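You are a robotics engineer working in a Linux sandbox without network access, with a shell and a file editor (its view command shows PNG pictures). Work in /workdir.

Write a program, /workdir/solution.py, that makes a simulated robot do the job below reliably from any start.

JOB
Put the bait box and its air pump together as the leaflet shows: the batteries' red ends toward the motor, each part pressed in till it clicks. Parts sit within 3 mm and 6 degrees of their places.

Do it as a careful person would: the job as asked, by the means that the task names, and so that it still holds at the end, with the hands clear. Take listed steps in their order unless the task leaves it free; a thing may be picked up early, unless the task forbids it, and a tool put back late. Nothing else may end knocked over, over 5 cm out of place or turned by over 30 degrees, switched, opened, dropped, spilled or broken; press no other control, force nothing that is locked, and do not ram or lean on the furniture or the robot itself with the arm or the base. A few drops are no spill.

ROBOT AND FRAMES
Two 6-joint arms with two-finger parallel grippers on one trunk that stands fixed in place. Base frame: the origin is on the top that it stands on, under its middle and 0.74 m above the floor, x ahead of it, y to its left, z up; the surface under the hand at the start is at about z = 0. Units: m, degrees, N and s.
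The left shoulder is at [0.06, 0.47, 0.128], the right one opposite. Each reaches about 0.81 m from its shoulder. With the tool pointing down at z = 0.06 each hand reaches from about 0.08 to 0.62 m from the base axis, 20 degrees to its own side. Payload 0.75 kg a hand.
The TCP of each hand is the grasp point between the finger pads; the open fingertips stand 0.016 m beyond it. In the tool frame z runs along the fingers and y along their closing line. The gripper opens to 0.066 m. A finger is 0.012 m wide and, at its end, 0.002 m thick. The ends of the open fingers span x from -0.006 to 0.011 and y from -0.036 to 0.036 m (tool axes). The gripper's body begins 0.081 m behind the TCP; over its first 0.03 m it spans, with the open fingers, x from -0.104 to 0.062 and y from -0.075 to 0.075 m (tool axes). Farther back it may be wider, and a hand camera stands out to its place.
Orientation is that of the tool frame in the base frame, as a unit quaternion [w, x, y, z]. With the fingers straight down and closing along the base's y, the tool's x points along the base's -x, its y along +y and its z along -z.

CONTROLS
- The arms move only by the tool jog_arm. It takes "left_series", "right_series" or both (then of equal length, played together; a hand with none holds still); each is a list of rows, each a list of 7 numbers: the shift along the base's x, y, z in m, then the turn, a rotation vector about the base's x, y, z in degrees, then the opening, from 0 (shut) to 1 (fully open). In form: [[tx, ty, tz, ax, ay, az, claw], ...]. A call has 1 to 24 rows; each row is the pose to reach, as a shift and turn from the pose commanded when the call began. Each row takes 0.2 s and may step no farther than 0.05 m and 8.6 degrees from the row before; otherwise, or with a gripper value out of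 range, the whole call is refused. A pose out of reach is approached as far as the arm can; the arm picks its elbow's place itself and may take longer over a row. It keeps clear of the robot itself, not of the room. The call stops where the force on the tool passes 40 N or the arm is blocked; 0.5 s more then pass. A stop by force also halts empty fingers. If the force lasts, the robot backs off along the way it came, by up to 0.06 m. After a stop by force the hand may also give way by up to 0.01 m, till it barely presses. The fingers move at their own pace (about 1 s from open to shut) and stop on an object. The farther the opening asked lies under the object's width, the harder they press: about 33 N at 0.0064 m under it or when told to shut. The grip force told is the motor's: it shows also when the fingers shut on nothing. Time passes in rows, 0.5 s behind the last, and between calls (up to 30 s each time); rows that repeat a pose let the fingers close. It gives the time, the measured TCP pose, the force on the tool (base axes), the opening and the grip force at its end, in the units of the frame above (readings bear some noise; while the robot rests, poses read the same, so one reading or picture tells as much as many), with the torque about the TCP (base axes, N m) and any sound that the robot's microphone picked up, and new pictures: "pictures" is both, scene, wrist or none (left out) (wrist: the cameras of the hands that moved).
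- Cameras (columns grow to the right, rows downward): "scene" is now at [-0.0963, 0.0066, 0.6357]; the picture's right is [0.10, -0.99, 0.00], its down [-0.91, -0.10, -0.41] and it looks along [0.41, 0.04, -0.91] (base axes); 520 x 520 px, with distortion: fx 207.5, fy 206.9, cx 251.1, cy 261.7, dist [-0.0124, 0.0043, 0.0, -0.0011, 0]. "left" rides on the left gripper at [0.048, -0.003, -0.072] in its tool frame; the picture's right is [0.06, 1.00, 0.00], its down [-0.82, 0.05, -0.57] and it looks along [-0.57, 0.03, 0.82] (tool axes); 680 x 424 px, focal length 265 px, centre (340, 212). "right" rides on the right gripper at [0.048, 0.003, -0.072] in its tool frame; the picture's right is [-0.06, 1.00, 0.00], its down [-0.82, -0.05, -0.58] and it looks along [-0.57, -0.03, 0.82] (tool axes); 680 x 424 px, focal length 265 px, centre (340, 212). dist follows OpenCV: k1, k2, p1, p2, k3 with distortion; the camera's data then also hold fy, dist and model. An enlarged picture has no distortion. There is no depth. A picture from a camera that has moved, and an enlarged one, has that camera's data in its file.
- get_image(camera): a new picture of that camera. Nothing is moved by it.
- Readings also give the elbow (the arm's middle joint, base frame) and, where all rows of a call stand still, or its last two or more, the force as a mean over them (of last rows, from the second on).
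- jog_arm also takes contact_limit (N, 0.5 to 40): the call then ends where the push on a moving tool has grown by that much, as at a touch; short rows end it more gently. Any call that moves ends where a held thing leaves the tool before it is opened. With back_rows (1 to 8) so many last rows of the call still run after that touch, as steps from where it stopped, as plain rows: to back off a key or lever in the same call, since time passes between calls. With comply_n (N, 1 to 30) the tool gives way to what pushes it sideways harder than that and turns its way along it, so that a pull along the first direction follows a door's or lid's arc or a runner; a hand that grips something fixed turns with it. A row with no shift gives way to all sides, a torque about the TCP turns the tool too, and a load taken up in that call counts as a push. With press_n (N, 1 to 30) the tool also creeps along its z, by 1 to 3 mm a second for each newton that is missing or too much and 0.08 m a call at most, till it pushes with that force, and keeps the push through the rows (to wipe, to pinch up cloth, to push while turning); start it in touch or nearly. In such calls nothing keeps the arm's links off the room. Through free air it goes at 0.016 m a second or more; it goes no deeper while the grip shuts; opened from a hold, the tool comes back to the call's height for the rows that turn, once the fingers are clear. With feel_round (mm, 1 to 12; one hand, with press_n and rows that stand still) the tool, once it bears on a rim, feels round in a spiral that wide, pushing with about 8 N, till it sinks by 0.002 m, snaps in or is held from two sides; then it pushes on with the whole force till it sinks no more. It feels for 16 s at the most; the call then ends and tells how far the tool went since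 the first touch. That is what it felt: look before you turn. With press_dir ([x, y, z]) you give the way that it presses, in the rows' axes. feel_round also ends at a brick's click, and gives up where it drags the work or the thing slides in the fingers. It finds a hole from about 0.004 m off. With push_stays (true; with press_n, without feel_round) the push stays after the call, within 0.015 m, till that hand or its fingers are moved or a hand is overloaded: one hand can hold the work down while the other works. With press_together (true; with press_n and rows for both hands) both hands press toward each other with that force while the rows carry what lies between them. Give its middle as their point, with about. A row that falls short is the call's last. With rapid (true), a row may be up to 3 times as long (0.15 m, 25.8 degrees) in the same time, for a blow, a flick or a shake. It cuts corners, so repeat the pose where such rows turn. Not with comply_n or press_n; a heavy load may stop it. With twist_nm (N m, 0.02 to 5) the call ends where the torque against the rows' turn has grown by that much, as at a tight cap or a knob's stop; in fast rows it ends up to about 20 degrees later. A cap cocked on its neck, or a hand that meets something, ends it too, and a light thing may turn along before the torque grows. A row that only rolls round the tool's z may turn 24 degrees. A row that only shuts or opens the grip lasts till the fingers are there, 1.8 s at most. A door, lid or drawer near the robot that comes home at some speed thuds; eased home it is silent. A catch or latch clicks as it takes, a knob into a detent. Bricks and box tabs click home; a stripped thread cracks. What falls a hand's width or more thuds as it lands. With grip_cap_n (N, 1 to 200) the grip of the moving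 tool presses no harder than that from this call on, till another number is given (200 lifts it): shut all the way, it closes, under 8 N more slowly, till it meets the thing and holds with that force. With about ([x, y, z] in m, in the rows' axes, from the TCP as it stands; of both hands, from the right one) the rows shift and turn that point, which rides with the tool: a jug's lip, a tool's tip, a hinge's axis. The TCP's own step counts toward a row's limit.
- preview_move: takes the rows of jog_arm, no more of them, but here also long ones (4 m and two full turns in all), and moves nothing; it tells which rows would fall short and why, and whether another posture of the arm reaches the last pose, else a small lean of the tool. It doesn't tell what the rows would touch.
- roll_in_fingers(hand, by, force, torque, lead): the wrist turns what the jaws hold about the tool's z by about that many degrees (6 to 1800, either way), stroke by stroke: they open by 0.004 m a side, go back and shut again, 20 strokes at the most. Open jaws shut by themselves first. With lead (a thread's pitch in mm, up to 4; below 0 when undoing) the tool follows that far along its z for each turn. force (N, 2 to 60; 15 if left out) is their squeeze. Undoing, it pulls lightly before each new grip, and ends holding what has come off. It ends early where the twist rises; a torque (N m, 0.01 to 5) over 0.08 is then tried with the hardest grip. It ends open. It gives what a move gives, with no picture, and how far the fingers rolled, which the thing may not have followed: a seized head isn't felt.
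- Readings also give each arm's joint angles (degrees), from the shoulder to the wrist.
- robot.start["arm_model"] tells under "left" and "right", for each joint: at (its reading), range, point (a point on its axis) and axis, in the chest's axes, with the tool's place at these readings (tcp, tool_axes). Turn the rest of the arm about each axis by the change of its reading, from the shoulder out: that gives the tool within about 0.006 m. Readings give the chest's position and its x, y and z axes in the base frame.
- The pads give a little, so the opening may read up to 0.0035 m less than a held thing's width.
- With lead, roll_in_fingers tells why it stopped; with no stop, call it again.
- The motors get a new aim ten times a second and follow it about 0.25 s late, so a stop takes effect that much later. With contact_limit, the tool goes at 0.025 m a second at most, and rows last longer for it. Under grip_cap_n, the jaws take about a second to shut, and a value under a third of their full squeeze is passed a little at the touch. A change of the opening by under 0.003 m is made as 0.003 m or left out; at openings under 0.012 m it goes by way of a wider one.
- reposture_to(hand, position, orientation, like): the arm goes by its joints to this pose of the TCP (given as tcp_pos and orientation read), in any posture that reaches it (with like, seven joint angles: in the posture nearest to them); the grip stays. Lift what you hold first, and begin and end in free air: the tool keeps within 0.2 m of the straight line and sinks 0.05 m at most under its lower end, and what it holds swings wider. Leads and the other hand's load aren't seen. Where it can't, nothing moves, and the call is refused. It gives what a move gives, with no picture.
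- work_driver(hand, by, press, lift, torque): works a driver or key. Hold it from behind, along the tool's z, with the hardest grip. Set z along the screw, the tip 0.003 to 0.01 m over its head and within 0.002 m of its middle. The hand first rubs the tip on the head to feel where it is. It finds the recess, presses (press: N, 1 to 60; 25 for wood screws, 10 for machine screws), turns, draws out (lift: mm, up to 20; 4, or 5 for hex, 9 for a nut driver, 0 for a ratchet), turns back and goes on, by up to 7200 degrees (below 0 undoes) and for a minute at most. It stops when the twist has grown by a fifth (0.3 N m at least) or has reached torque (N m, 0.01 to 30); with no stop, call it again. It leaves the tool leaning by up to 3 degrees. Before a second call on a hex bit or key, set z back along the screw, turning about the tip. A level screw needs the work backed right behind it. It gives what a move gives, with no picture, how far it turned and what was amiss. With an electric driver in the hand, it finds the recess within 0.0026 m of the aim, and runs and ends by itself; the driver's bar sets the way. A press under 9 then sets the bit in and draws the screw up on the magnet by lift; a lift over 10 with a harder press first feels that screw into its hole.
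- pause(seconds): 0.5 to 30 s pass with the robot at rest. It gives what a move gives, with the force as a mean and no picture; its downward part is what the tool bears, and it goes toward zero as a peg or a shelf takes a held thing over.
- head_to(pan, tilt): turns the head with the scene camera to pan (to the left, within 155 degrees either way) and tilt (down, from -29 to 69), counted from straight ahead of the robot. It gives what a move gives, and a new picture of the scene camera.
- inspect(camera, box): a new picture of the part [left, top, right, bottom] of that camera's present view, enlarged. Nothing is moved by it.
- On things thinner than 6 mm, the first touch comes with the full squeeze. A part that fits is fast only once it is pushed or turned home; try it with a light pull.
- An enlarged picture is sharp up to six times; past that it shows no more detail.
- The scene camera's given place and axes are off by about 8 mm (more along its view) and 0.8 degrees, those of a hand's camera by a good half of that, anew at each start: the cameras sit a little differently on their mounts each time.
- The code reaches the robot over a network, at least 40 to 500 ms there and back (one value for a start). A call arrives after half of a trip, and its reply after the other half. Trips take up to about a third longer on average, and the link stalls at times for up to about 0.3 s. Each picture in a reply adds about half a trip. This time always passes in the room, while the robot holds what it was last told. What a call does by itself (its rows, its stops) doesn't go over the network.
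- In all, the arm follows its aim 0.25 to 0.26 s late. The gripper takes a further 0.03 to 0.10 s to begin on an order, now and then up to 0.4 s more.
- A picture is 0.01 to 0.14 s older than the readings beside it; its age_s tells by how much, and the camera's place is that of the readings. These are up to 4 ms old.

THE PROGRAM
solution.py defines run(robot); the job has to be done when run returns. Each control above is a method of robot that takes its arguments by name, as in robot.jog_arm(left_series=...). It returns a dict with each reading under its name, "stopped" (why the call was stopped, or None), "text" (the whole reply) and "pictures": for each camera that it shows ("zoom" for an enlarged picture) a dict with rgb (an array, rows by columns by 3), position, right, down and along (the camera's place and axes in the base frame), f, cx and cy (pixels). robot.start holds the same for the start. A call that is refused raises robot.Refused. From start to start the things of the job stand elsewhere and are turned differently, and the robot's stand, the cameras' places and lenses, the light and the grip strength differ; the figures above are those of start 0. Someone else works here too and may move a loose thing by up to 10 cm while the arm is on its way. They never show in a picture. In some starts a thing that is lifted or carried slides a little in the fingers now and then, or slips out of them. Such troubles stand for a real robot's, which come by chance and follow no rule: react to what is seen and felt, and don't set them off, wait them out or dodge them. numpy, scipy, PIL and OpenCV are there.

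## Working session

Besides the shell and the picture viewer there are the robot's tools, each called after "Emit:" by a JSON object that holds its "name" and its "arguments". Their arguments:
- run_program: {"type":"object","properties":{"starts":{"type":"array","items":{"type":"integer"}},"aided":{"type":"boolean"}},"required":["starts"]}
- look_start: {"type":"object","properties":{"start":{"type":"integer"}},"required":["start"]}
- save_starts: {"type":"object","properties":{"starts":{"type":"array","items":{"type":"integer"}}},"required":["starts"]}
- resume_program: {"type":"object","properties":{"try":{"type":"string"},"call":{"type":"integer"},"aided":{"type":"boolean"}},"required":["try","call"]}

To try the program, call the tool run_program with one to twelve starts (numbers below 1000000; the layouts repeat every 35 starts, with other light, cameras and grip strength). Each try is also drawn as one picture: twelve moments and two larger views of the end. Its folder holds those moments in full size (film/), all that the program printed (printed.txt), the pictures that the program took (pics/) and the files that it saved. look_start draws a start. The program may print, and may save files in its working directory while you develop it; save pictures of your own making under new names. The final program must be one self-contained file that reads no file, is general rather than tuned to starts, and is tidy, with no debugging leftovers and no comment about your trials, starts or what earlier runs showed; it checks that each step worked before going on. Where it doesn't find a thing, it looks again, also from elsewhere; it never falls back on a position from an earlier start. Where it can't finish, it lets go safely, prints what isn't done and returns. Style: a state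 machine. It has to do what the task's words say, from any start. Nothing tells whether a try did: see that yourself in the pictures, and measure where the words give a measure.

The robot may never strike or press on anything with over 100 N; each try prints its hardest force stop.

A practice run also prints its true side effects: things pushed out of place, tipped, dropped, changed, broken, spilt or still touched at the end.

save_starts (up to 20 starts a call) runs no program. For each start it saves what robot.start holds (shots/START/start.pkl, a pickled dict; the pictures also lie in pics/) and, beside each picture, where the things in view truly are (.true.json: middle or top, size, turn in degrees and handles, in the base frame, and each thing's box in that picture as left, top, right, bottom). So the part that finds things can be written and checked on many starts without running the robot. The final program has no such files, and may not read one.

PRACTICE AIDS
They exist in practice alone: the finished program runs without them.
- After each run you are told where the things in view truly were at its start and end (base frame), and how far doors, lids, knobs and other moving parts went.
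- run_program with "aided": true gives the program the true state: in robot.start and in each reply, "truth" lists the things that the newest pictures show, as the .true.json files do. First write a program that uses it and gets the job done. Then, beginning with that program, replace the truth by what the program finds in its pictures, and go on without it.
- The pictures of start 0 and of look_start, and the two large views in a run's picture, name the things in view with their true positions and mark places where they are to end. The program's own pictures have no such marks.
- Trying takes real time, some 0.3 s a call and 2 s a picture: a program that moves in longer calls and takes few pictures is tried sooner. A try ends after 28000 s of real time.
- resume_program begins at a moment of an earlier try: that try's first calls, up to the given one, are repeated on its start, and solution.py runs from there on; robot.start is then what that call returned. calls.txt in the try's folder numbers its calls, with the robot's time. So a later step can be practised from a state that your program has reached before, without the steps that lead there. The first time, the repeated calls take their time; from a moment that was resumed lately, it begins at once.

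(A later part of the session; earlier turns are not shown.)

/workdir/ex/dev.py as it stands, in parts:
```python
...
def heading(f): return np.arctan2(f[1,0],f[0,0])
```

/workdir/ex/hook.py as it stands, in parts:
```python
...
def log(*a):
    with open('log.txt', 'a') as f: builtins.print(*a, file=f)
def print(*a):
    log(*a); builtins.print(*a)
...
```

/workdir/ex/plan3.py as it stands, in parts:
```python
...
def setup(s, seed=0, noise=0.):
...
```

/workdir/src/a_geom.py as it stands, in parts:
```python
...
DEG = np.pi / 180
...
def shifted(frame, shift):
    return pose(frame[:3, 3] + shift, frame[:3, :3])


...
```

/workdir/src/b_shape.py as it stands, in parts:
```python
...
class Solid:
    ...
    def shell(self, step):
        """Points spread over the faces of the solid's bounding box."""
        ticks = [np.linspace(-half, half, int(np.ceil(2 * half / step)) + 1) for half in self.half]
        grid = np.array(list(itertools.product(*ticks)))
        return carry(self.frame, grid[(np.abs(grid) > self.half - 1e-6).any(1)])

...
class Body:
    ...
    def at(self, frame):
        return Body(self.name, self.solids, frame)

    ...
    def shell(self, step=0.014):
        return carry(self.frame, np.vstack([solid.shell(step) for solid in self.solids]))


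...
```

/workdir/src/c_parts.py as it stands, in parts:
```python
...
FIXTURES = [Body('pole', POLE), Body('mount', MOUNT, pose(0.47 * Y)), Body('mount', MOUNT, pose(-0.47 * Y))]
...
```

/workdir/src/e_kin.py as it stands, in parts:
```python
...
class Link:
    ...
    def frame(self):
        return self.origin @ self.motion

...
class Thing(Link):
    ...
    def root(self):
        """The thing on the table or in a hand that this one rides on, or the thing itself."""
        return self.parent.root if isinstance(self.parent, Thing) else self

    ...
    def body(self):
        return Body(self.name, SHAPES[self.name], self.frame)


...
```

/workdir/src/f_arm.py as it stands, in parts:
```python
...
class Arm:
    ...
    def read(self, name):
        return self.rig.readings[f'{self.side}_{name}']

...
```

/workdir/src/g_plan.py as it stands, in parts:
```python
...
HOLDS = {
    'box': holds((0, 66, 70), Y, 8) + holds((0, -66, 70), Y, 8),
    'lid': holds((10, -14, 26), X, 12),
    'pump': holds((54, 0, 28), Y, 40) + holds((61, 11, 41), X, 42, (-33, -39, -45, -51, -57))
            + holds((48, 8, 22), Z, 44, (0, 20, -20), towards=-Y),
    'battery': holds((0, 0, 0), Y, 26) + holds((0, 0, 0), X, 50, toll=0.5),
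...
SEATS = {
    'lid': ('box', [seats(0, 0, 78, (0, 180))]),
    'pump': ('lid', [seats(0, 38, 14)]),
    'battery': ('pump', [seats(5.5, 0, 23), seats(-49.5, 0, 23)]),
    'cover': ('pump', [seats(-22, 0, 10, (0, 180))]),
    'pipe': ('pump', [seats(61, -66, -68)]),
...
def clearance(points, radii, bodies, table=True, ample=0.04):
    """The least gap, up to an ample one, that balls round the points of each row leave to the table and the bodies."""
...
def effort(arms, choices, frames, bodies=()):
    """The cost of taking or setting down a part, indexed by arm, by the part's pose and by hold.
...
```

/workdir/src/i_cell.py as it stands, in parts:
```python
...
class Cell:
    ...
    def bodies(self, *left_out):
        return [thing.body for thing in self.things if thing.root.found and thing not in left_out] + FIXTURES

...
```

View /workdir/runs/030_start149/film.png

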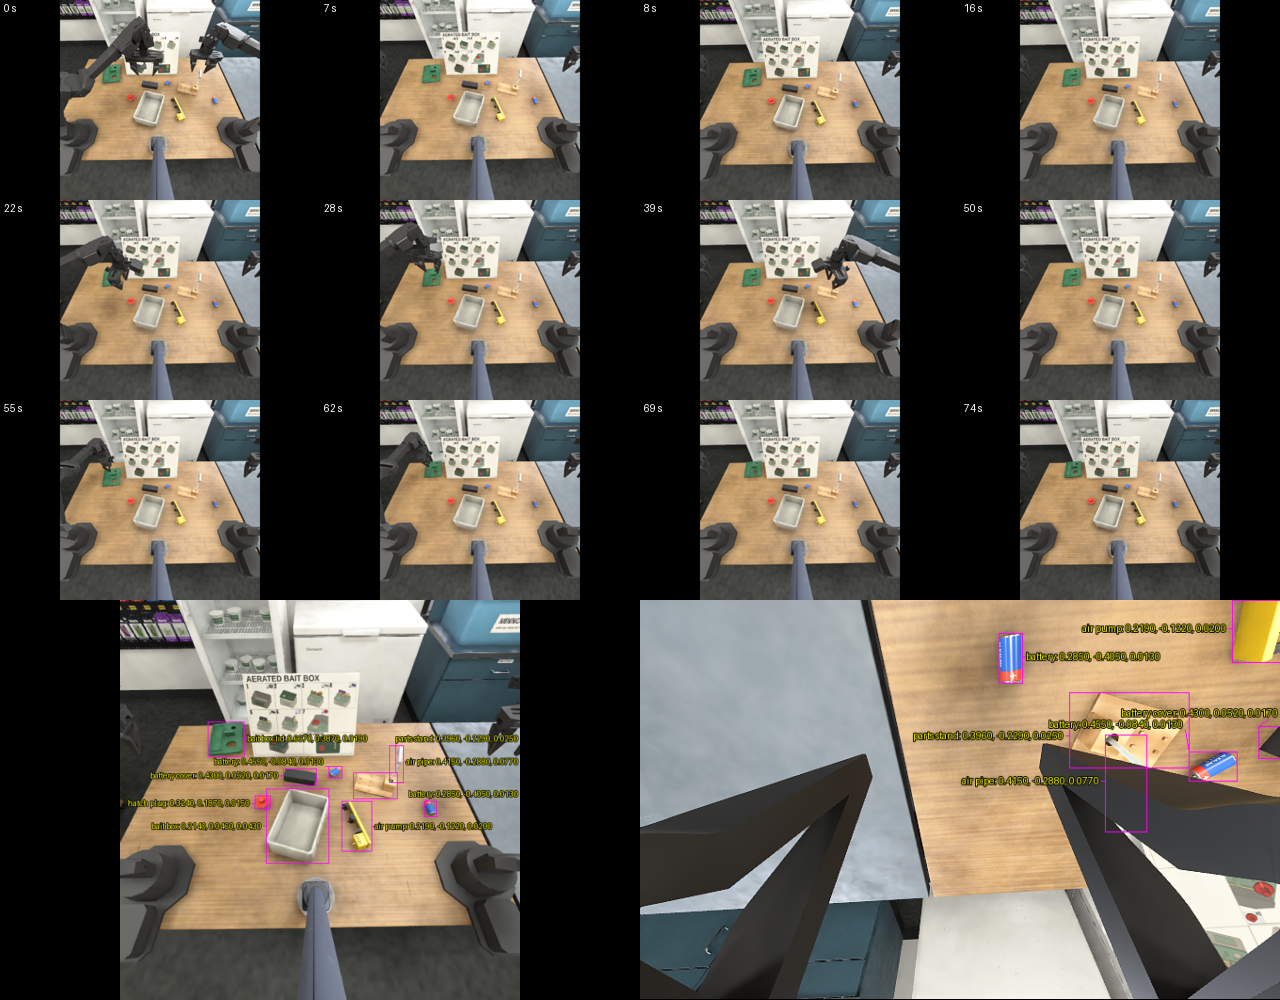

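```bash
cd /workdir && grep -h "TROUBLE the .* has moved" runs/0[12]*/log.txt runs/030*/log.txt | sort | uniq -c; cat ex/hook.py | head -150; ls runs/030_start149 | head -30; ls shots | wc -l
```

```text
      4   TROUBLE the battery has moved
      1   TROUBLE the box has moved
      1   TROUBLE the cover has moved
      6   TROUBLE the lid has moved
      1   TROUBLE the pipe has moved
      1   TROUBLE the plug has moved
      3   TROUBLE the pump has moved


# ===== development hooks
import pickle, time, builtins, traceback
np.set_printoptions(precision=2, suppress=True, linewidth=220)
U = np.r_[[MM] * 3, [DEG] * 3]
NAMES = {'bait box': 'box', 'bait box lid': 'lid', 'air pump': 'pump', 'battery': 'battery', 'battery cover': 'cover', 'air pipe': 'pipe', 'hatch plug': 'plug'}
DEV = dict(n=0, calls=0, truth=None, notes=[])
def log(*a):
    with open('log.txt', 'a') as f: builtins.print(*a, file=f)
def print(*a):
    log(*a); builtins.print(*a)
def rest(name, t):
    c = np.array(t['centre']); R = turn(t['yaw'] * DEG * Z)
    if name == 'pump': R = R @ turn(90 * DEG * X); return pose(c - R @ [0, 0, 0.0275], R)
    if name == 'battery': return pose(c, R)
    if name == 'pipe': R = R @ turn(-3 * DEG * X); return pose(c - R @ [0, 0.0325, 0.07], R)
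    return pose(c * [1, 1, 0], R)
def overlay(view, bodies, others=()):
    im = view.rgb.copy()
    for b in bodies:
        e = visible_edges(view, [b], [o for o in [*bodies, *others] if o is not b])
        if len(e.points) == 0: continue
        pix, out, sc = e.projected(); off, s = e.candidates(5)
        ok = ((np.abs(off) < 2.2 * np.hypot(.5, .2 * MM * sc)[:, None]) & (s > .15)).any(1)
        for p, k in zip(pix, ok): cv2.circle(im, tuple(np.rint(p * 8).astype(int)), 8, (0, 255, 255) if k else (255, 0, 255), -1, cv2.LINE_AA, 3)
    return im
_fit = fit
def fit(bodies, frame, prior, *a, **k):
    r = _fit(bodies, frame, prior, *a, **k); d = difference(r.frame, frame)
    DEV['fit'] = '%.2f/%d d%.1f,%.1f x%d' % (r.share, r.length / MM, norm(d[:3]) / MM, norm(d[3:]) / DEG, d @ prior @ d); return r
_measure = Rig.measure
def measure(self, link, body, *a, **k):
    r = _measure(self, link, body, *a, **k)
    if k.get('again') is False: DEV['notes'].append('AGAIN')
    elif r is not None: DEV['notes'].append('%s%s %s' % ('' if r else 'NO-', body.name[:4], DEV['fit']))
    return r
Rig.measure = measure
def dump(self, view):
    DEV['n'] += 1; view.frame = view.camera.frame
    cam = next((a.side for a in self.rig.arms if a.camera is view.camera), 'scene')
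    log('  look %d %s:' % (DEV['n'], cam), '; '.join(DEV['notes'])); DEV['notes'] = []
    shown = [t for t in self.things if t.root.found]
    cv2.imwrite('o%03d.jpg' % DEV['n'], overlay(view, [t.body for t in shown], FIXTURES)[..., ::-1], [1, 88])
    pickle.dump(dict(rgb=cv2.imencode('.png', view.rgb)[1], focal=view.focal, centre=view.centre, frame=view.frame, masked=cv2.imencode('.png', view.masked)[1], cam=cam, things=[(t.name, t.frame) for t in shown],
                     tools={a.side: (a.tool.frame, a.read('grip_width')) for a in self.rig.arms}, robot=[(b.name, b.frame) for b in view.robot], truth=DEV['truth']), open('o%03d.pkl' % DEV['n'], 'wb'))
_study = Cell.study
def study(self, view, *a, **k):
    fits = _study(self, view, *a, **k); dump(self, view); return fits
Cell.study = study
_call = Rig.call
def call(self, control, **arguments):
    reply = _call(self, control, **arguments); DEV['calls'] += 1
    if reply.get('truth'): DEV['truth'] = reply['truth']
    extra = {k: v for k, v in reply.items() if k not in self.robot.start and k not in ('truth',) and 'allow a turn' not in k and 'mean force' not in k}
    opts = {k: v for k, v in arguments.items() if not k.endswith('_series') and k not in ('camera', 'box')}
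    if control == 'jog_arm' and (extra or reply['stopped'] or opts):
        side = 'left' if 'left_series' in arguments else 'right'
        log('  call %d t%.0f' % (DEV['calls'], reply['clock']), {k: np.round(v, 2).tolist() for k, v in opts.items()}, 'stopped:', reply['stopped'], extra, 'F', reply[side + '_force'], 'w', reply[side + '_grip_width'])
    return reply
Rig.call = call
_settle = Arm.settle
def settle(self, goal, *a, **k):
    n = DEV['calls']; e0 = difference(self.tool.frame, goal) / U; r = _settle(self, goal, *a, **k)
    log('  settle', DEV['calls'] - n, e0.round(1), '->', (difference(self.tool.frame, goal) / U).round(1)); return r
Arm.settle = settle
_drive = Arm.drive
def drive(self, postures, push=None):
    r = _drive(self, postures, push)
    if DEV.get('sink') is not None: log('    push', None if push is None else round(push, 1), (difference(self.tool.frame, DEV['sink']) / U).round(1), self.read('force'), self.read('grip_width'))
    return r
Arm.drive = drive
_sink = Arm.sink
def sink(self, goal, *a, **k):
    DEV['sink'] = goal
    try: return _sink(self, goal, *a, **k)
    finally: DEV['sink'] = None
Arm.sink = sink
def show_truth():
    log('  TRUTH', '; '.join('%s %s y%d t%d' % (t['name'], np.round(np.array(t['centre']) / MM).astype(int), t['yaw'], t['tilt']) for t in DEV['truth'] or [] if t['name'] in NAMES))

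def fmt(f): return '%s/%s' % (np.round(f[:3, 3] / MM).astype(int), np.round(turn_vector(f[:3, :3]) / DEG).astype(int))
_locate = Cell.locate
def locate(self, thing, view, *a, **k):
    t0 = time.time(); r = _locate(self, thing, view, *a, **k)
    log('  locate', thing.name, thing.found and fmt(thing.frame), '%.1fs' % (time.time() - t0)); 
    if thing.found or thing.name in DEV.setdefault('once', set()): dump(self, view)
    if thing.found: DEV.setdefault('once', set()).add(thing.name)
    return r
Cell.locate = locate
_refit = Cell.refit
def refit(self, part, view, *a):
    f = part.frame; r = _refit(self, part, view, *a); log('  refit', part.name, r, (difference(part.frame, f) / U).round(1)); dump(self, view); DEV['story'].append('refit' + '-+'[bool(r)]); return r
Cell.refit = refit
DEV['story'] = []
_watch = Job.watch
def watch(self, *a, **k):
    r = _watch(self, *a, **k); s, t = misfit(self.part, self.target)
    log('  misfit', (s / MM).round(1), (t / DEG).round(1), 'in hand', (difference(inverse(self.part.place), self.hold.frame) / U).round(1), 'w', self.arm.read('grip_width')); return r
Job.watch = watch
_draw = Job.note_catch
def note_catch(self, *a):
    s, t = misfit(self.part, self.target); DEV['story'].append('catch%d' % round(s[2] / MM)); return _draw(self, *a)
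Job.note_catch = note_catch
def wrap(name):
    method = getattr(Job, name)
    def wrapped(self):
        what = self.part.name if self.part else ''
        log('==', name.upper(), what, self.arm.side if self.arm else '', 'call', DEV['calls'], 't %.0f' % self.rig.readings['clock'], ('dodge %s' % (best_dodge(self.catches) / U[[0, 1, 5]])) if name == 'insert' and self.catches else '')
        if name == 'take':
            log('  hold', HOLDS[what].index(self.hold), 'from', fmt(self.part.frame), 'to', fmt(self.goal), 'seat' if self.part.seat is not None else 'table')
            DEV['story'].append('| %s(%s%d)' % (what, self.arm.side[0], HOLDS[what].index(self.hold)))
        elif name not in ('choose', 'carry', 'check', 'survey', 'insert', 'push'): DEV['story'].append(name)
        try: state = method(self)
        except Trouble as e:
            log('  TROUBLE', e); DEV['story'].append('!%s!' % str(e)[:70]); raise
        if name == 'check':
            s, t = misfit(self.part, self.target); log('  checked', self.part.seated, self.rig.clicks > self.clicks, (s / MM).round(1), (t / DEG).round(1))
        if name in ('check', 'set_down', 'search', 'survey'): show_truth()
        return state
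    setattr(Job, name, wrapped)
for _state in State:
    if _state is not State.DONE: wrap(_state.name.lower())
def run(robot):
    job = Job(robot)
    try: job.run()
    except Exception: print(traceback.format_exc()[-1500:])
    print(' '.join(k + ('' if n < 2 else 'x%d' % n) for k, n in ((k, len(list(g))) for k, g in itertools.groupby(DEV['story'])))[-900:], 'calls', DEV['calls'])
calls.txt
film
film.png
log.txt
o001.jpg
o001.pkl
o002.jpg
o002.pkl
o003.jpg
o003.pkl
o004.jpg
o004.pkl
o005.jpg
o005.pkl
o006.jpg
o006.pkl
o007.jpg
o007.pkl
o008.jpg
o008.pkl
o009.jpg
o009.pkl
o010.jpg
o010.pkl
o011.jpg
o011.pkl
o012.jpg
o012.pkl
o013.jpg
o013.pkl
25
```

```bash
cd /workdir && cat src/f_arm.py; ls ex
```

```text
# ---------------------------------------------------------------- the robot

OPEN = 0.066
UNEXPLAINED = spread(0.7 * MM, 0.2 * DEG)
SHAKEN = spread(3 * MM, 1 * DEG)
AS_LENGTH = np.array([1, 1, 1, 0.2, 0.2, 0.2])
PLAY = np.array([0.09, 0.62, 0.28, 0.15, 0.16, 0.14]) * DEG
STIFFNESS = np.array([350, 350, 350, 55, 55, 55])
SINK_STEP = 2 * MM
STAND_OFF = pose(-0.07 * Z)


class Trouble(Exception):
    """A step did not go as planned."""


class OutOfReach(Trouble):
    """A move fell short, or the robot foresaw that it would."""


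def quaternion_pose(position, wxyz):
    return pose(position, Rotation.from_quat(np.roll(wxyz, -1)).as_matrix())


class Arm:
    """One arm with its gripper and camera. Goals are true poses; the belief turns them into readings."""

    def __init__(self, rig, side):
        self.rig, self.side, start = rig, side, rig.robot.start
        self.kinematics = Kinematics(start['arm_model'][side], np.array(start['chest position']))
        doubts = [spread(2.5 * MM, (0.4 + 0.6 * Z) * DEG)]
        doubts += [spread(0.3 * MM, (0.1 + offset * axis) * DEG)
                   for offset, axis in zip((0.6, 0.6, 3.5, 3.5, 3.5), Kinematics.AXES[1:])]
        self.joints = []
        for place, doubt in zip(self.kinematics.places, doubts):
            self.joints.append(Link(rig.belief, self.joints[-1] if self.joints else None, place, doubt))
        self.tool = Link(rig.belief, self.joints[-1], pose(), UNEXPLAINED)
        self.reading = quaternion_pose(self.read('tcp_pos'), self.read('orientation'))
        mount = inverse(self.reading) @ camera_frame(start['pictures'][side])
        self.camera = Camera(rig.belief, self.tool, mount, spread(3.5 * MM, 0.5 * DEG))
        self.opening, self.load, self.angles = OPEN, None, None
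        self.slack, self.strain, self.shunned = 0 * PLAY, 0 * PLAY, []
        self.track()

    def read(self, name):
        return self.rig.readings[f'{self.side}_{name}']

    def track(self):
        """Follow the readings. What the joint errors don't explain is forgotten as the hand moves on."""
        reading = quaternion_pose(self.read('tcp_pos'), self.read('orientation'))
        memory = np.exp(-norm(difference(reading, self.reading) * AS_LENGTH) / 0.15)
        self.reading, self.angles = reading, self.kinematics.solve(reading)[0]
        for joint, axis, angle in zip(self.joints, Kinematics.AXES, self.angles):
            joint.motion = pose(axes=turn(axis * angle))
        self.tool.place = nudged(pose(), memory * difference(self.tool.place, pose()))
        self.tool.fade(memory)
        self.tool.loosen((1 - memory ** 2) * UNEXPLAINED)

    def links_at(self, angles):
        """The true frames of the links at these joint readings."""
        return chain([joint.place for joint in self.joints], angles)

    def fingers(self, opening=None):
        opening = self.read('grip_width') if opening is None else opening
        return [Finger(side, opening) for side in (1, -1)]

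    def bodies(self):
        """A rough model of the arm, for what it hides in a picture."""
        width = self.read('grip_width') / MM / 2
        pieces = ((-8, 12), 7, (-4, 16)), ((-18, 18), 16, (-30, -4)), ((-28, 30), 27, (-76, -30))
        fingers = [block(ROBOT, xs, (side * width, side * (width + thickness)), zs)
                   for side in (1, -1) for xs, thickness, zs in pieces]
        hand = Body('hand', [*HAND, *fingers, block(ROBOT, (-112, -55), (-26, 26), (-138, -81))], self.tool.frame)
        beam = [block(ROBOT, (-45, 45), (-45, 45), (-40, 335))]
        return [hand, *(Body('arm', beam, self.joints[k].frame) for k in (1, 2))]

    def posture_for(self, goal):
        """The joint readings at which the tool truly is at the goal."""
        reading = goal
        for _ in range(4):
            reading = reading @ inverse(self.links_at(self.kinematics.solve(reading)[0])[-1] @ self.tool.place) @ goal
        return self.kinematics.solve(reading)[0]

    def rows(self, frames, origin):
        """Rows of a jog, whose rotation vectors run on past a half turn."""
        steps = np.array([difference(frame, origin) for frame in frames])
        for before, vector in zip(steps[:, 3:], steps[1:, 3:]):
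            vector[:] = min(vector, vector - 2 * np.pi * unit(vector), key=lambda choice: norm(choice - before))
        return [[*map(float, step / (1, 1, 1, DEG, DEG, DEG)), self.opening / OPEN] for step in steps]

    def drive(self, postures, push=None):
        """Pass through joint postures, taking up each joint's play wherever it turns round.

        With a push, the soft joints are wound up so that the tool bears straight down with that force.
        """
        frames, last = [self.kinematics.tool(self.angles + self.slack + self.strain)], self.angles
        for posture in postures:
            self.slack, last = np.clip(self.slack + 5 * (posture - last), -PLAY, PLAY), posture
            command = posture + self.slack - (push or 0) * self.kinematics.levers(posture) / STIFFNESS
            frames += line(frames[-1], self.kinematics.tool(command), 0.045, 8 * DEG)
        for first in range(1, len(frames), 20):
            rows = self.rows(frames[first:first + 20], frames[first - 1])
            reply = self.rig.call('jog_arm', **{f'{self.side}_series': rows})
            if reply['stopped'] or 'out of reach' in reply['text']:
                self.slack, self.strain = 0 * PLAY, 0 * PLAY
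                kind = Trouble if reply['stopped'] else OutOfReach
                raise kind(f'the {self.side} arm {reply["stopped"] or "fell short"}')
        self.strain = 0 * PLAY if push is None else command - self.angles - self.slack

    def reaches(self, postures):
        """Whether the robot would let the arm pass through these postures."""
        picks = np.unique(np.linspace(0, len(postures) - 1, 24).astype(int))
        rows = self.rows([self.kinematics.tool(postures[k]) for k in picks], self.reading)
        return 'fall short' not in self.rig.call('preview_move', **{f'{self.side}_series': rows})['text']

    def move(self, goal, pace=0.02):
        """Go along a straight line."""
        frames = line(self.reading, self.kinematics.tool(self.posture_for(goal)), pace, 5 * DEG)
        self.drive(self.kinematics.solve(np.array(frames))[0])

    def settle(self, goal, sideways=0.6 * MM, upright=2 * MM, angle=0.5 * DEG):
        """Work against the joints' friction till the hand is at the goal."""
        for _ in range(7):
            error = difference(goal, self.tool.frame)
            if norm(error[:2]) < sideways and abs(error[2]) < upright and norm(error[3:]) < angle:
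                return
            self.move(goal, pace=0.012)
            if goal[2, 3] < self.tool.frame[2, 3] - 3 * MM and self.read('force')[2] > 15:
                raise Trouble(f'the {self.side} hand met something')

    def sink(self, goal, limit, beyond=0.0):
        """Go down the vertical through the goal, pushing harder where held up, and unload again.

        It ends at a click, at the limit of force, or that far beyond the goal; it tells whether it clicked.
        """
        push, clicks = 0.0, self.rig.clicks
        for _ in range(120):
            height = self.tool.frame[2, 3] - goal[2, 3]
            if self.rig.clicks > clicks or height < -beyond or push > limit + 2 or self.read('force')[2] > 36:
                break
            self.drive([self.posture_for(shifted(goal, (height - SINK_STEP) * Z))], min(push, limit))
            missing = self.tool.frame[2, 3] - goal[2, 3] - height + SINK_STEP
            push = max(push + min(1.3 * missing / (self.kinematics.levers(self.angles) ** 2 / STIFFNESS).sum(), 3.5), 0)
        self.drive([self.angles] * 2)
        return self.rig.clicks > clicks

    def grip(self, opening):
        self.opening = float(np.clip(opening, 0, OPEN))
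        self.drive([self.angles])

    def withdraw(self):
        """Draw the hand back along its fingers, as far as the arm's reach allows."""
        with suppress(OutOfReach):
            self.move(self.tool.frame @ STAND_OFF)


class Rig:
    """The robot, its latest readings and the belief."""

    def __init__(self, robot):
        self.robot, self.readings, self.belief = robot, dict(robot.start), Belief()
        self.arms = [Arm(self, side) for side in ('left', 'right')]
        self.scene = Camera(self.belief, None, pose(), EXACT)
        self.clicks = 0

    def call(self, control, **arguments):
        try:
            reply = getattr(self.robot, control)(**arguments)
        except self.robot.Refused as refusal:
            raise Trouble(f'{control} was refused: {refusal}') from refusal
        self.readings.update(reply)
        self.clicks += any(sound in str(reply.get('heard')) for sound in ('snap', 'click'))
        for arm in self.arms:
            arm.track()
        return reply

    def turn_head(self, pan, tilt):
        picture = self.call('head_to', pan=pan, tilt=tilt)['pictures']['scene']
        self.scene.hang(None, camera_frame(picture), spread(10 * MM, 0.8 * DEG))
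        self.overview = View(picture, self.scene)
        self.overview.balance()

    def hand_view(self, arm):
        view = View(self.call('get_image', camera=arm.side)['pictures'][arm.side], arm.camera)
        view.robot = [body for other in self.arms if other is not arm for body in other.bodies()]
        for finger in arm.fingers():
            for hull in finger.hulls:
                view.mask(carry(arm.tool.frame, hull))
        return view

    def scene_view(self, points, margin=8):
        """An enlarged scene picture that covers these points."""
        self.overview.frame = self.scene.frame
        pixels, size = self.overview.project(points)[0], self.overview.size
        half = np.clip(np.ptp(pixels, axis=0).max() / 2 + margin, size.min() / 12, size.min() / 2)
        centre = np.clip((pixels.min(0) + pixels.max(0)) / 2, half, size - half)
        box = [int(value) for value in np.r_[centre - half, centre + half]]
        view = View(self.call('inspect', camera='scene', box=box)['pictures']['zoom'], self.scene)
        view.robot = [body for arm in self.arms for body in arm.bodies()]
        return view

    def measure(self, link, body, view, others, share=0.6, search=True, again=True):
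        """Fit a body that rides on a link to a view, and learn from the fit if it is a good one.

        Returns whether the body is there, or None if the view shows too little of it, or too poorly, to tell.
        """
        view.frame, pivot = view.camera.frame, body.frame[:3, 3]
        slopes = link.slopes(pivot) - view.camera.slopes(pivot)
        covariance = slopes @ self.belief.covariance @ slopes.T + spread(0.2 * MM, 0.12 * DEG)
        covariance[:3, :3] += np.outer(pivot - view.eye, pivot - view.eye) * 0.005 ** 2
        edges = visible_edges(view, [body], others)
        if len(edges.points) < 8:
            return None
        doubt = np.mean(norm(edges.slopes(pivot) @ np.linalg.cholesky(covariance)) / edges.projected()[2])
        needed = 0.02 + 6 * doubt * search
        if edges.extent * share < needed:
            return None
        prior = np.linalg.inv(covariance)
        result = fit([body], body.frame, prior, [view], others, search)
        step = difference(result.frame, body.frame)
        surprising = step @ prior @ step > 30
        if result.share < share or result.length < needed:
            return False
        if result.share < 0.8 and norm(step[:3]) > 0.007:
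            return None
        if surprising and again and result.share > 0.88 and result.length > 0.2:
            for arm in self.arms:
                arm.tool.loosen(SHAKEN)
            return self.measure(link, body, view, others, share, search, again=False)
        if surprising:
            return False
        if again and norm(step * AS_LENGTH) > 0.012:
            # After a long step the slopes are out of date: learn from the view only when they have been taken anew.
            self.belief.correct(slopes, prior, step, 0 * result.evidence)
            return self.measure(link, body.at(link.frame), view, others, share, search, again=False)
        self.belief.correct(slopes, prior, step, result.evidence)
        view.frame = view.camera.frame
        return True
base.py
cols.py
dev.py
dims.py
drop.py
drop2.py
e1.py
e10.py
e11.py
e12.py
e13.py
e2.py
e3.py
e4.py
e5.py
e6.py
e7.py
e8.py
e9.py
ends.py
hook.py
lg.sh
lint.py
lookouts.py
lookouts2.py
old_kin.py
opt.py
plan3.py
plan4.py
plan_test.py
plan_test2.py
r1.py
rev.py
snap.py
st1.py
stall.py
sub.py
t1.py
t10.py
t11.py
t12.py
t13.py
t14.py
t15.py
t16.py
t17.py
t18.py
t19.py
t2.py
t20.py
t21.py
t22.py
t3.py
t30.py
t31.py
t32.py
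t33.py
t4.py
t40.py
t41.py
t42.py
t43.py
t44.py
t45.py
t46.py
t47.py
t48.py
t49.py
t5.py
t50.py
t51.py
t52.py
t53.py
t54.py
t55.py
t56.py
t57.py
t58.py
t59.py
t6.py
t60.py
t7.py
t8.py
t9.py
tile.py
```

```bash
cd /workdir && cat ex/plan4.py | head -70; cat ex/base.py | head -50; ls shots; cat ex/dev.py | head -40
```

```text
import sys; exec(open('/workdir/ex/plan3.py').read())
def top(cell,k=700):
    im=np.full((int(.72*k),int(1.0*k),3),200,np.uint8)
    C={GREEN:(0,140,0),YELLOW:(0,220,220),RED:(0,0,220),BLUE:(220,60,0),PALE:(255,255,255),DARK:(30,30,30),WOOD:(80,140,200),OTHER:(128,128,128),ROBOT:(90,90,90)}
    S=[(carry(b.frame,s.shell(1)),s.colour) for b in cell.bodies() for s in b.solids]
    for P,c in sorted(S,key=lambda x:x[0][:,2].max() if x[0][:,2].max()<.2 else 0):
        h=cv2.convexHull((np.c_[.5-P[:,1],.68-P[:,0]]*k).astype(np.int32)); cv2.fillConvexPoly(im,h,C[c]); cv2.polylines(im,[h],True,(0,0,0))
    return im
if sys.argv[0].endswith('plan4.py'):
    ims=[]
    for s in map(int,sys.argv[1:]):
        job=setup(s); row,ok=play(job); cell=job.cell; ims.append(top(cell)); cv2.putText(ims[-1],str(s),(5,20),0,.7,(0,0,0),2)
        for p in cell.parts[1:]:
            if not p.seated:
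                a=effort(job.rig.arms,HOLDS[p.name],[p.frame]); b=effort(job.rig.arms,HOLDS[p.name],[p.frame],LIFT,cell.bodies(p))
                print(s,p.name,p.frame[:2,3],'free',a.min((1,2)),'bodies',b.min((1,2))); break
    cv2.imwrite('v/a.png',np.vstack([np.hstack(ims[k:k+2]) for k in range(0,len(ims)-1,2)]))
import numpy as np, pickle
from PIL import Image
from scipy.spatial.transform import Rotation as Rot
np.set_printoptions(precision=4, suppress=True, linewidth=200)
def rv(v): return Rot.from_rotvec(np.asarray(v,float), degrees=True).as_matrix()
def q2R(q): return Rot.from_quat([q[1],q[2],q[3],q[0]]).as_matrix()
DOWN=np.diag([-1.,1,-1])
def tool_(yaw, pitch=0): return rv([0,0,yaw])@rv([0,-pitch,0])@DOWN
class Bot:
    def __init__(s, robot):
        s.r=robot; s.st=dict(robot.start); s.claw={'left':1.,'right':1.}; s.n=0; s.log=[]
    def upd(s,r):
        s.st.update(r); return r
    def pose(s,h): return np.array(s.st[h+'_tcp_pos']), q2R(s.st[h+'_orientation'])
    def show(s,h,tag=''):
        st=s.st
        print(tag, 't',st['clock'], h, st[h+'_tcp_pos'], np.round(Rot.from_matrix(s.pose(h)[1]@DOWN.T).as_rotvec(degrees=True),1), 'F',st[h+'_force'],'w',st[h+'_grip_width'],st[h+'_gripper_force'],'q',st[h+'_joint angles'],st['stopped'])
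    def jog(s,h,d=(0,0,0),r=(0,0,0),claw=None,n=None,hold=0,**kw):
        d=np.array(d,float); r=np.array(r,float)
        if claw is not None: s.claw[h]=claw
        n=n or max(1,int(np.ceil(max(np.linalg.norm(d)/0.035,np.linalg.norm(r)/8))))
        k=int(np.ceil((n+hold)/24)); n=int(np.ceil(n/k))
        for i in range(k):
            rows=[[*(d/k*(j+1)/n),*(r/k*(j+1)/n),s.claw[h]] for j in range(n)]
            if i==k-1: rows+= [rows[-1]]*hold
            res=s.upd(s.r.jog_arm(**{h+'_series':[[float(x) for x in w] for w in rows[:24]]},**kw))
        return res
    def go(s,h,p,R,**kw):
        p0,R0=s.pose(h)
        return s.jog(h,np.array(p)-p0,Rot.from_matrix(R@R0.T).as_rotvec(degrees=True),**kw)
    def pic(s,cam,name,box=None):
        r=s.r.inspect(camera=cam,box=[int(x) for x in box]) if box is not None else s.r.get_image(camera=cam)
        p=r['pictures']['zoom' if box is not None else cam]
        Image.fromarray(p['rgb']).save(name+'.png')
        pickle.dump(dict(pic=p,st={k:v for k,v in s.st.items() if k!='pictures'},truth=r.get('truth')),open(name+'.pkl','wb'))
        return p
    def aim(s,h,target,dist,yaw,pitch):
        R=tool_(yaw,pitch)
        sy=-1 if h=='left' else 1
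        al=np.array([-0.57,-0.03*sy,0.82]); dn=np.array([-0.82,-0.05*sy,-0.57])
        v=al-0.42*dn; v/=np.linalg.norm(v)
        c=np.array(target)-dist*(R@v)
        return c-R@np.array([0.048,0.003*sy,-0.072]),R
def proj(p,X):
    d=np.array(X)-p['position']; z=d@p['along']
    return np.array([p['cx']+p['f']*(d@p['right'])/z, p['cy']+p['f']*(d@p['down'])/z]),z
def view(b,h,name,target,dist,yaw,pitch,rad):
    p,R=b.aim(h,target,dist,yaw,pitch)
    if p[2]<0.04: print('too low',name,p); return
    b.go(h,p,R); b.show(h,name)
0
1
10
11
12
13
14
15
16
17
18
19
2
20
21
22
23
24
3
4
5
6
7
8
9
import pickle,json,time,glob,sys,os
os.chdir('/workdir')
for f in sorted(glob.glob('src/[a-z]_*.py')): exec(compile(open(f).read(),f,'exec'))
_d=open('ex/dims.py').read(); exec(_d[_d.index('def rest'):_d.index('P0.update')]); exec(open('ex/opt.py').read())
np.set_printoptions(precision=2,suppress=True,linewidth=200)
U=np.r_[[MM]*3,[DEG]*3]
def toolof(st,h):
    q=st[h+'_orientation']; return pose(st[h+'_tcp_pos'],Rotation.from_quat([*q[1:],q[0]]).as_matrix())
def finger_mask(v,tool,w):
    m=np.zeros(v.rgb.shape[:2],np.uint8)
    for s in (1,-1):
        for h in Finger(s,w).hulls:
            cv2.fillConvexPoly(m,cv2.convexHull(np.clip(v.project(carry(tool,h))[0],-9e3,9e3).astype(np.int32)),1)
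    return cv2.dilate(m,np.ones((7,7),np.uint8))>0

def information(a,b): return np.linalg.inv(spread(a,b))

def heading(f): return np.arctan2(f[1,0],f[0,0])
```

```bash
cd /workdir && cat ex/plan3.py; ls shots/0; python3 -c "
import json,glob
print(open(glob.glob('shots/0/*scene*.true.json')[0]).read()[:1500])" 2>/dev/null || ls -R shots/0
```

```text
__name__='x'; exec(open('/workdir/ex/plan_test.py').read())
def setup(s, seed=0, noise=0.):
    rig,B=world(s); job=Job(rig.robot); cell=job.cell; rs=np.random.default_rng(seed); used=[]
    for t in cell.things:
        b=next((b for b in B if b.name==t.name and b not in used),None)
        if b is None:
            if t.name=='leaflet': t.hang(None,pose((0.56,0.02,0),turn(-90*DEG*Z)),spread(0,0)); t.found=True
            continue
        used.append(b)
        if t.name=='stand': continue
        t.hang(None,nudged(b.frame,np.r_[rs.normal(size=2)*noise*MM,0,0,0,rs.normal()*noise*DEG/3]),spread(0,0)); t.found=True
    return job
def play(job):
    cell=job.cell; row=[]
    for i in range(25):
        st=job.choose()
        if st is not State.TAKE: break
        p=job.part
        c=effort([job.arm],[job.hold],[p.frame],cell.bodies(p)).min()+effort([job.arm],[job.hold],[job.goal],cell.bodies(p)).min()
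        row.append('%s%s%d%s%.0f'%(p.name[:3],job.arm.side[0].upper(),HOLDS[p.name].index(job.hold),':' if p.seat is not None else '~',c))
        if p is cell.box: row[-1]+='(%d,%d)'%(norm((job.goal-p.frame)[:2,3])/MM,difference(job.goal,p.frame)[5]/DEG)
        if cell.stand.parent is p: cell.stand.put(None,cell.stand.frame,spread(0,0)); cell.stand.found=True
        if p.seat is None: p.put(None,job.goal,spread(0,0))
        else: p.put(job.parent,job.target,spread(0,0)); p.seated=True
    return row, all(p.seated for p in cell.parts[1:])
if sys.argv[0].endswith('plan3.py'):
    noise=float(sys.argv[1])
    for s in map(int,sys.argv[2:]):
        t0=time.time(); job=setup(s,s,noise); row,ok=play(job); lid=job.cell.lid.frame
        print('%2d'%s,'ok  ' if ok else 'FAIL',' '.join(row),'lid(%.2f,%.2f,%d)'%(*lid[:2,3],heading(lid)/DEG),'%.0fs'%(time.time()-t0),flush=True)
pics
start.pkl
shots/0:
pics
start.pkl

shots/0/pics:
000_left.json
000_left.png
000_left.true.json
000_right.json
000_right.png
000_right.true.json
000_scene.json
000_scene.png
000_scene.true.json
```

```bash
cd /workdir && cat > ex/reach.py <<'E'
import sys; exec(open('/workdir/ex/plan3.py').read())
rs=np.random.default_rng(1); bad=Counter(); tot=Counter(); ex=[]
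for s in range(25):
    job=setup(s); cell=job.cell; arms=job.rig.arms
    for p in cell.parts[1:]:
        if not p.found or p.name=='pipe': continue
        others=cell.bodies(p); fr=[]
        for k in range(60):
            a=rs.uniform(0,2*np.pi); r=rs.uniform(.05,.1)
            f=shifted(p.frame,np.array([r*np.cos(a),r*np.sin(a),0]))
            if clearance(p.body.at(f).shell()[None],0,others,table=False)[0]>0.005: fr.append(f)
        if not fr: continue
        free=effort(arms,HOLDS[p.name],fr).min((0,2))
        # parts taken earlier are gone
        order=list(SEATS); rem=[t.body for t in cell.things if t is not p and t.root.found and (t.name not in order or order.index(t.name)>=order.index(p.name))]+FIXTURES
        c=effort(arms,HOLDS[p.name],fr,rem).min((0,2))
        tot[p.name]+=len(fr); bad[p.name,'reach']+=np.isinf(free).sum(); bad[p.name,'all']+=np.isinf(c).sum()
        if np.isinf(c).any(): print(s,p.name,p.frame[:2,3],'yaw %d'%(heading(p.frame)/DEG),len(fr),'reach',np.isinf(free).sum(),'all',np.isinf(c).sum())
for n in tot: print(n,tot[n],'reach %.3f all %.3f'%(bad[n,'reach']/tot[n],bad[n,'all']/tot[n]))
k=arms[0].kinematics; print(k.upper,k.fore,k.hand,k.shoulder,k.limits/DEG)
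E
time python3 ex/reach.py
```

```text
1 battery [ 0.34 -0.12] yaw -77 31 reach 0 all 2
2 battery [ 0.46 -0.26] yaw -22 52 reach 0 all 1
3 battery [ 0.16 -0.02] yaw 73 50 reach 0 all 1
4 cover [0.46 0.27] yaw -169 37 reach 0 all 1
4 plug [0.6  0.27] yaw -170 48 reach 0 all 15
5 cover [0.57 0.29] yaw 36 59 reach 0 all 8
5 battery [ 0.47 -0.09] yaw -175 23 reach 0 all 12
7 battery [0.47 0.05] yaw 44 24 reach 0 all 2
8 pump [ 0.21 -0.3 ] yaw 171 48 reach 0 all 2
8 cover [0.52 0.22] yaw 175 35 reach 0 all 5
8 battery [ 0.44 -0.07] yaw -156 50 reach 0 all 1
9 lid [0.57 0.38] yaw 8 38 reach 1 all 1
9 pump [ 0.23 -0.15] yaw -162 45 reach 0 all 1
9 cover [0.43 0.05] yaw 77 43 reach 0 all 4
9 battery [ 0.46 -0.08] yaw -51 29 reach 0 all 2
10 cover [0.51 0.27] yaw 175 40 reach 0 all 3
11 battery [ 0.13 -0.06] yaw -78 53 reach 0 all 1
14 battery [ 0.41 -0.23] yaw 65 44 reach 0 all 1
15 battery [ 0.56 -0.25] yaw 127 51 reach 0 all 8
16 cover [0.53 0.3 ] yaw 73 46 reach 4 all 4
17 pump [ 0.39 -0.14] yaw 126 47 reach 2 all 2
17 battery [ 0.32 -0.37] yaw 47 47 reach 0 all 1
18 battery [ 0.47 -0.03] yaw 132 27 reach 0 all 11
19 cover [0.29 0.43] yaw -121 60 reach 0 all 1
21 pump [ 0.1  -0.15] yaw 74 46 reach 0 all 1
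23 pump [ 0.11 -0.24] yaw -180 57 reach 0 all 2
24 pump [ 0.11 -0.15] yaw 105 44 reach 0 all 1
24 battery [ 0.47 -0.04] yaw 150 39 reach 0 all 1
lid 820 reach 0.001 all 0.001
pump 1059 reach 0.002 all 0.008
cover 1061 reach 0.004 all 0.025
plug 1035 reach 0.000 all 0.014
battery 2056 reach 0.000 all 0.021
0.30588948984886677 0.30002269914124835 0.19972596225829028 [0.06 0.47 0.13] [[-175.    175.  ]
 [ -92.79   81.21]
 [  -9.21  166.79]
 [-175.    175.  ]
 [-105.    126.  ]
 [-175.    175.  ]]
real	0m32.508s
user	0m44.573s
sys	0m5.094s
```

```bash
cd /workdir && python3 - <<'E'
import glob,re,numpy as np
# shifts of parts between the survey's truth and a later truth before they were taken
for f in sorted(glob.glob('runs/0[23]*/log.txt')):
    L=open(f).read().split('\n'); last={}; taken=set(); out=[]
    for l in L:
        if l.startswith('== CARRY') or l.startswith('== INSERT'): taken.add(l.split()[2])
        if 'TRUTH' in l:
            cur={}
            for m in re.finditer(r'([a-z ]+) \[\s*(-?\d+)\s+(-?\d+)\s+(-?\d+)\] y(-?\d+)',l):
                n=m.group(1).strip().split()[-1]; cur.setdefault(n,[]).append(np.array(list(map(int,m.groups()[1:]))))
            for n,v in cur.items():
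                if n in last and n not in taken and len(v)==len(last[n]):
                    for a,b in zip(last[n],v):
                        if np.hypot(*(a-b)[:2])>25: out.append((n,a[:2].tolist(),(b-a).tolist()))
                last[n]=v
    if out: print(f[5:-8],out)
E
```

```text
020_start39 [('battery', [372, -98], [-18, 61, 0, 14])]
021_start37 [('lid', [276, 313], [-75, -26, 0, 2])]
021_start41 [('plug', [419, 248], [-35, 67, 0, 0])]
021_start48 [('lid', [254, 228], [68, 36, 0, 0])]
022_start38 [('box', [171, 145], [10, 50, 0, 0])]
023_start74 [('cover', [464, 266], [9, 100, 0, 7])]
023_start76 [('cover', [442, 437], [72, 0, 0, 1])]
023_start77 [('plug', [492, -29], [17, 25, 0, -2])]
023_start80 [('plug', [401, 404], [-66, 14, 0, 0])]
024_start85 [('lid', [306, 269], [96, -15, 0, -1])]
024_start88 [('lid', [300, 276], [-91, -11, 0, -1])]
025_start108 [('plug', [282, -7], [46, -38, 0, -11])]
025_start114 [('battery', [285, -405], [29, 53, 0, 72])]
025_start92 [('pump', [125, -159], [-79, -52, 0, -2])]
025_start94 [('lid', [253, 303], [55, -12, 0, 0]), ('battery', [447, -201], [29, -9, 0, 3])]
026_start118 [('battery', [257, -288], [-86, 14, 0, 64])]
026_start122 [('pump', [415, -120], [14, 51, 0, 0])]
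026_start123 [('pump', [116, -253], [-65, 32, 0, 1])]
029_start128 [('lid', [177, 214], [-37, -63, 0, -1])]
029_start144 [('box', [320, 63], [-69, -8, 0, -1])]
030_start146 [('lid', [221, 273], [-33, -52, 0, -1]), ('battery', [499, 144], [5, 84, 0, 1])]
030_start149 [('lid', [569, 378], [98, 9, 0, -1])]
030_start153 [('lid', [254, 228], [-15, 81, 0, -1])]
030_start156 [('box', [389, -87], [-40, 7, 0, -9])]
030_start157 [('lid', [201, 293], [-38, -40, 0, 0])]
```

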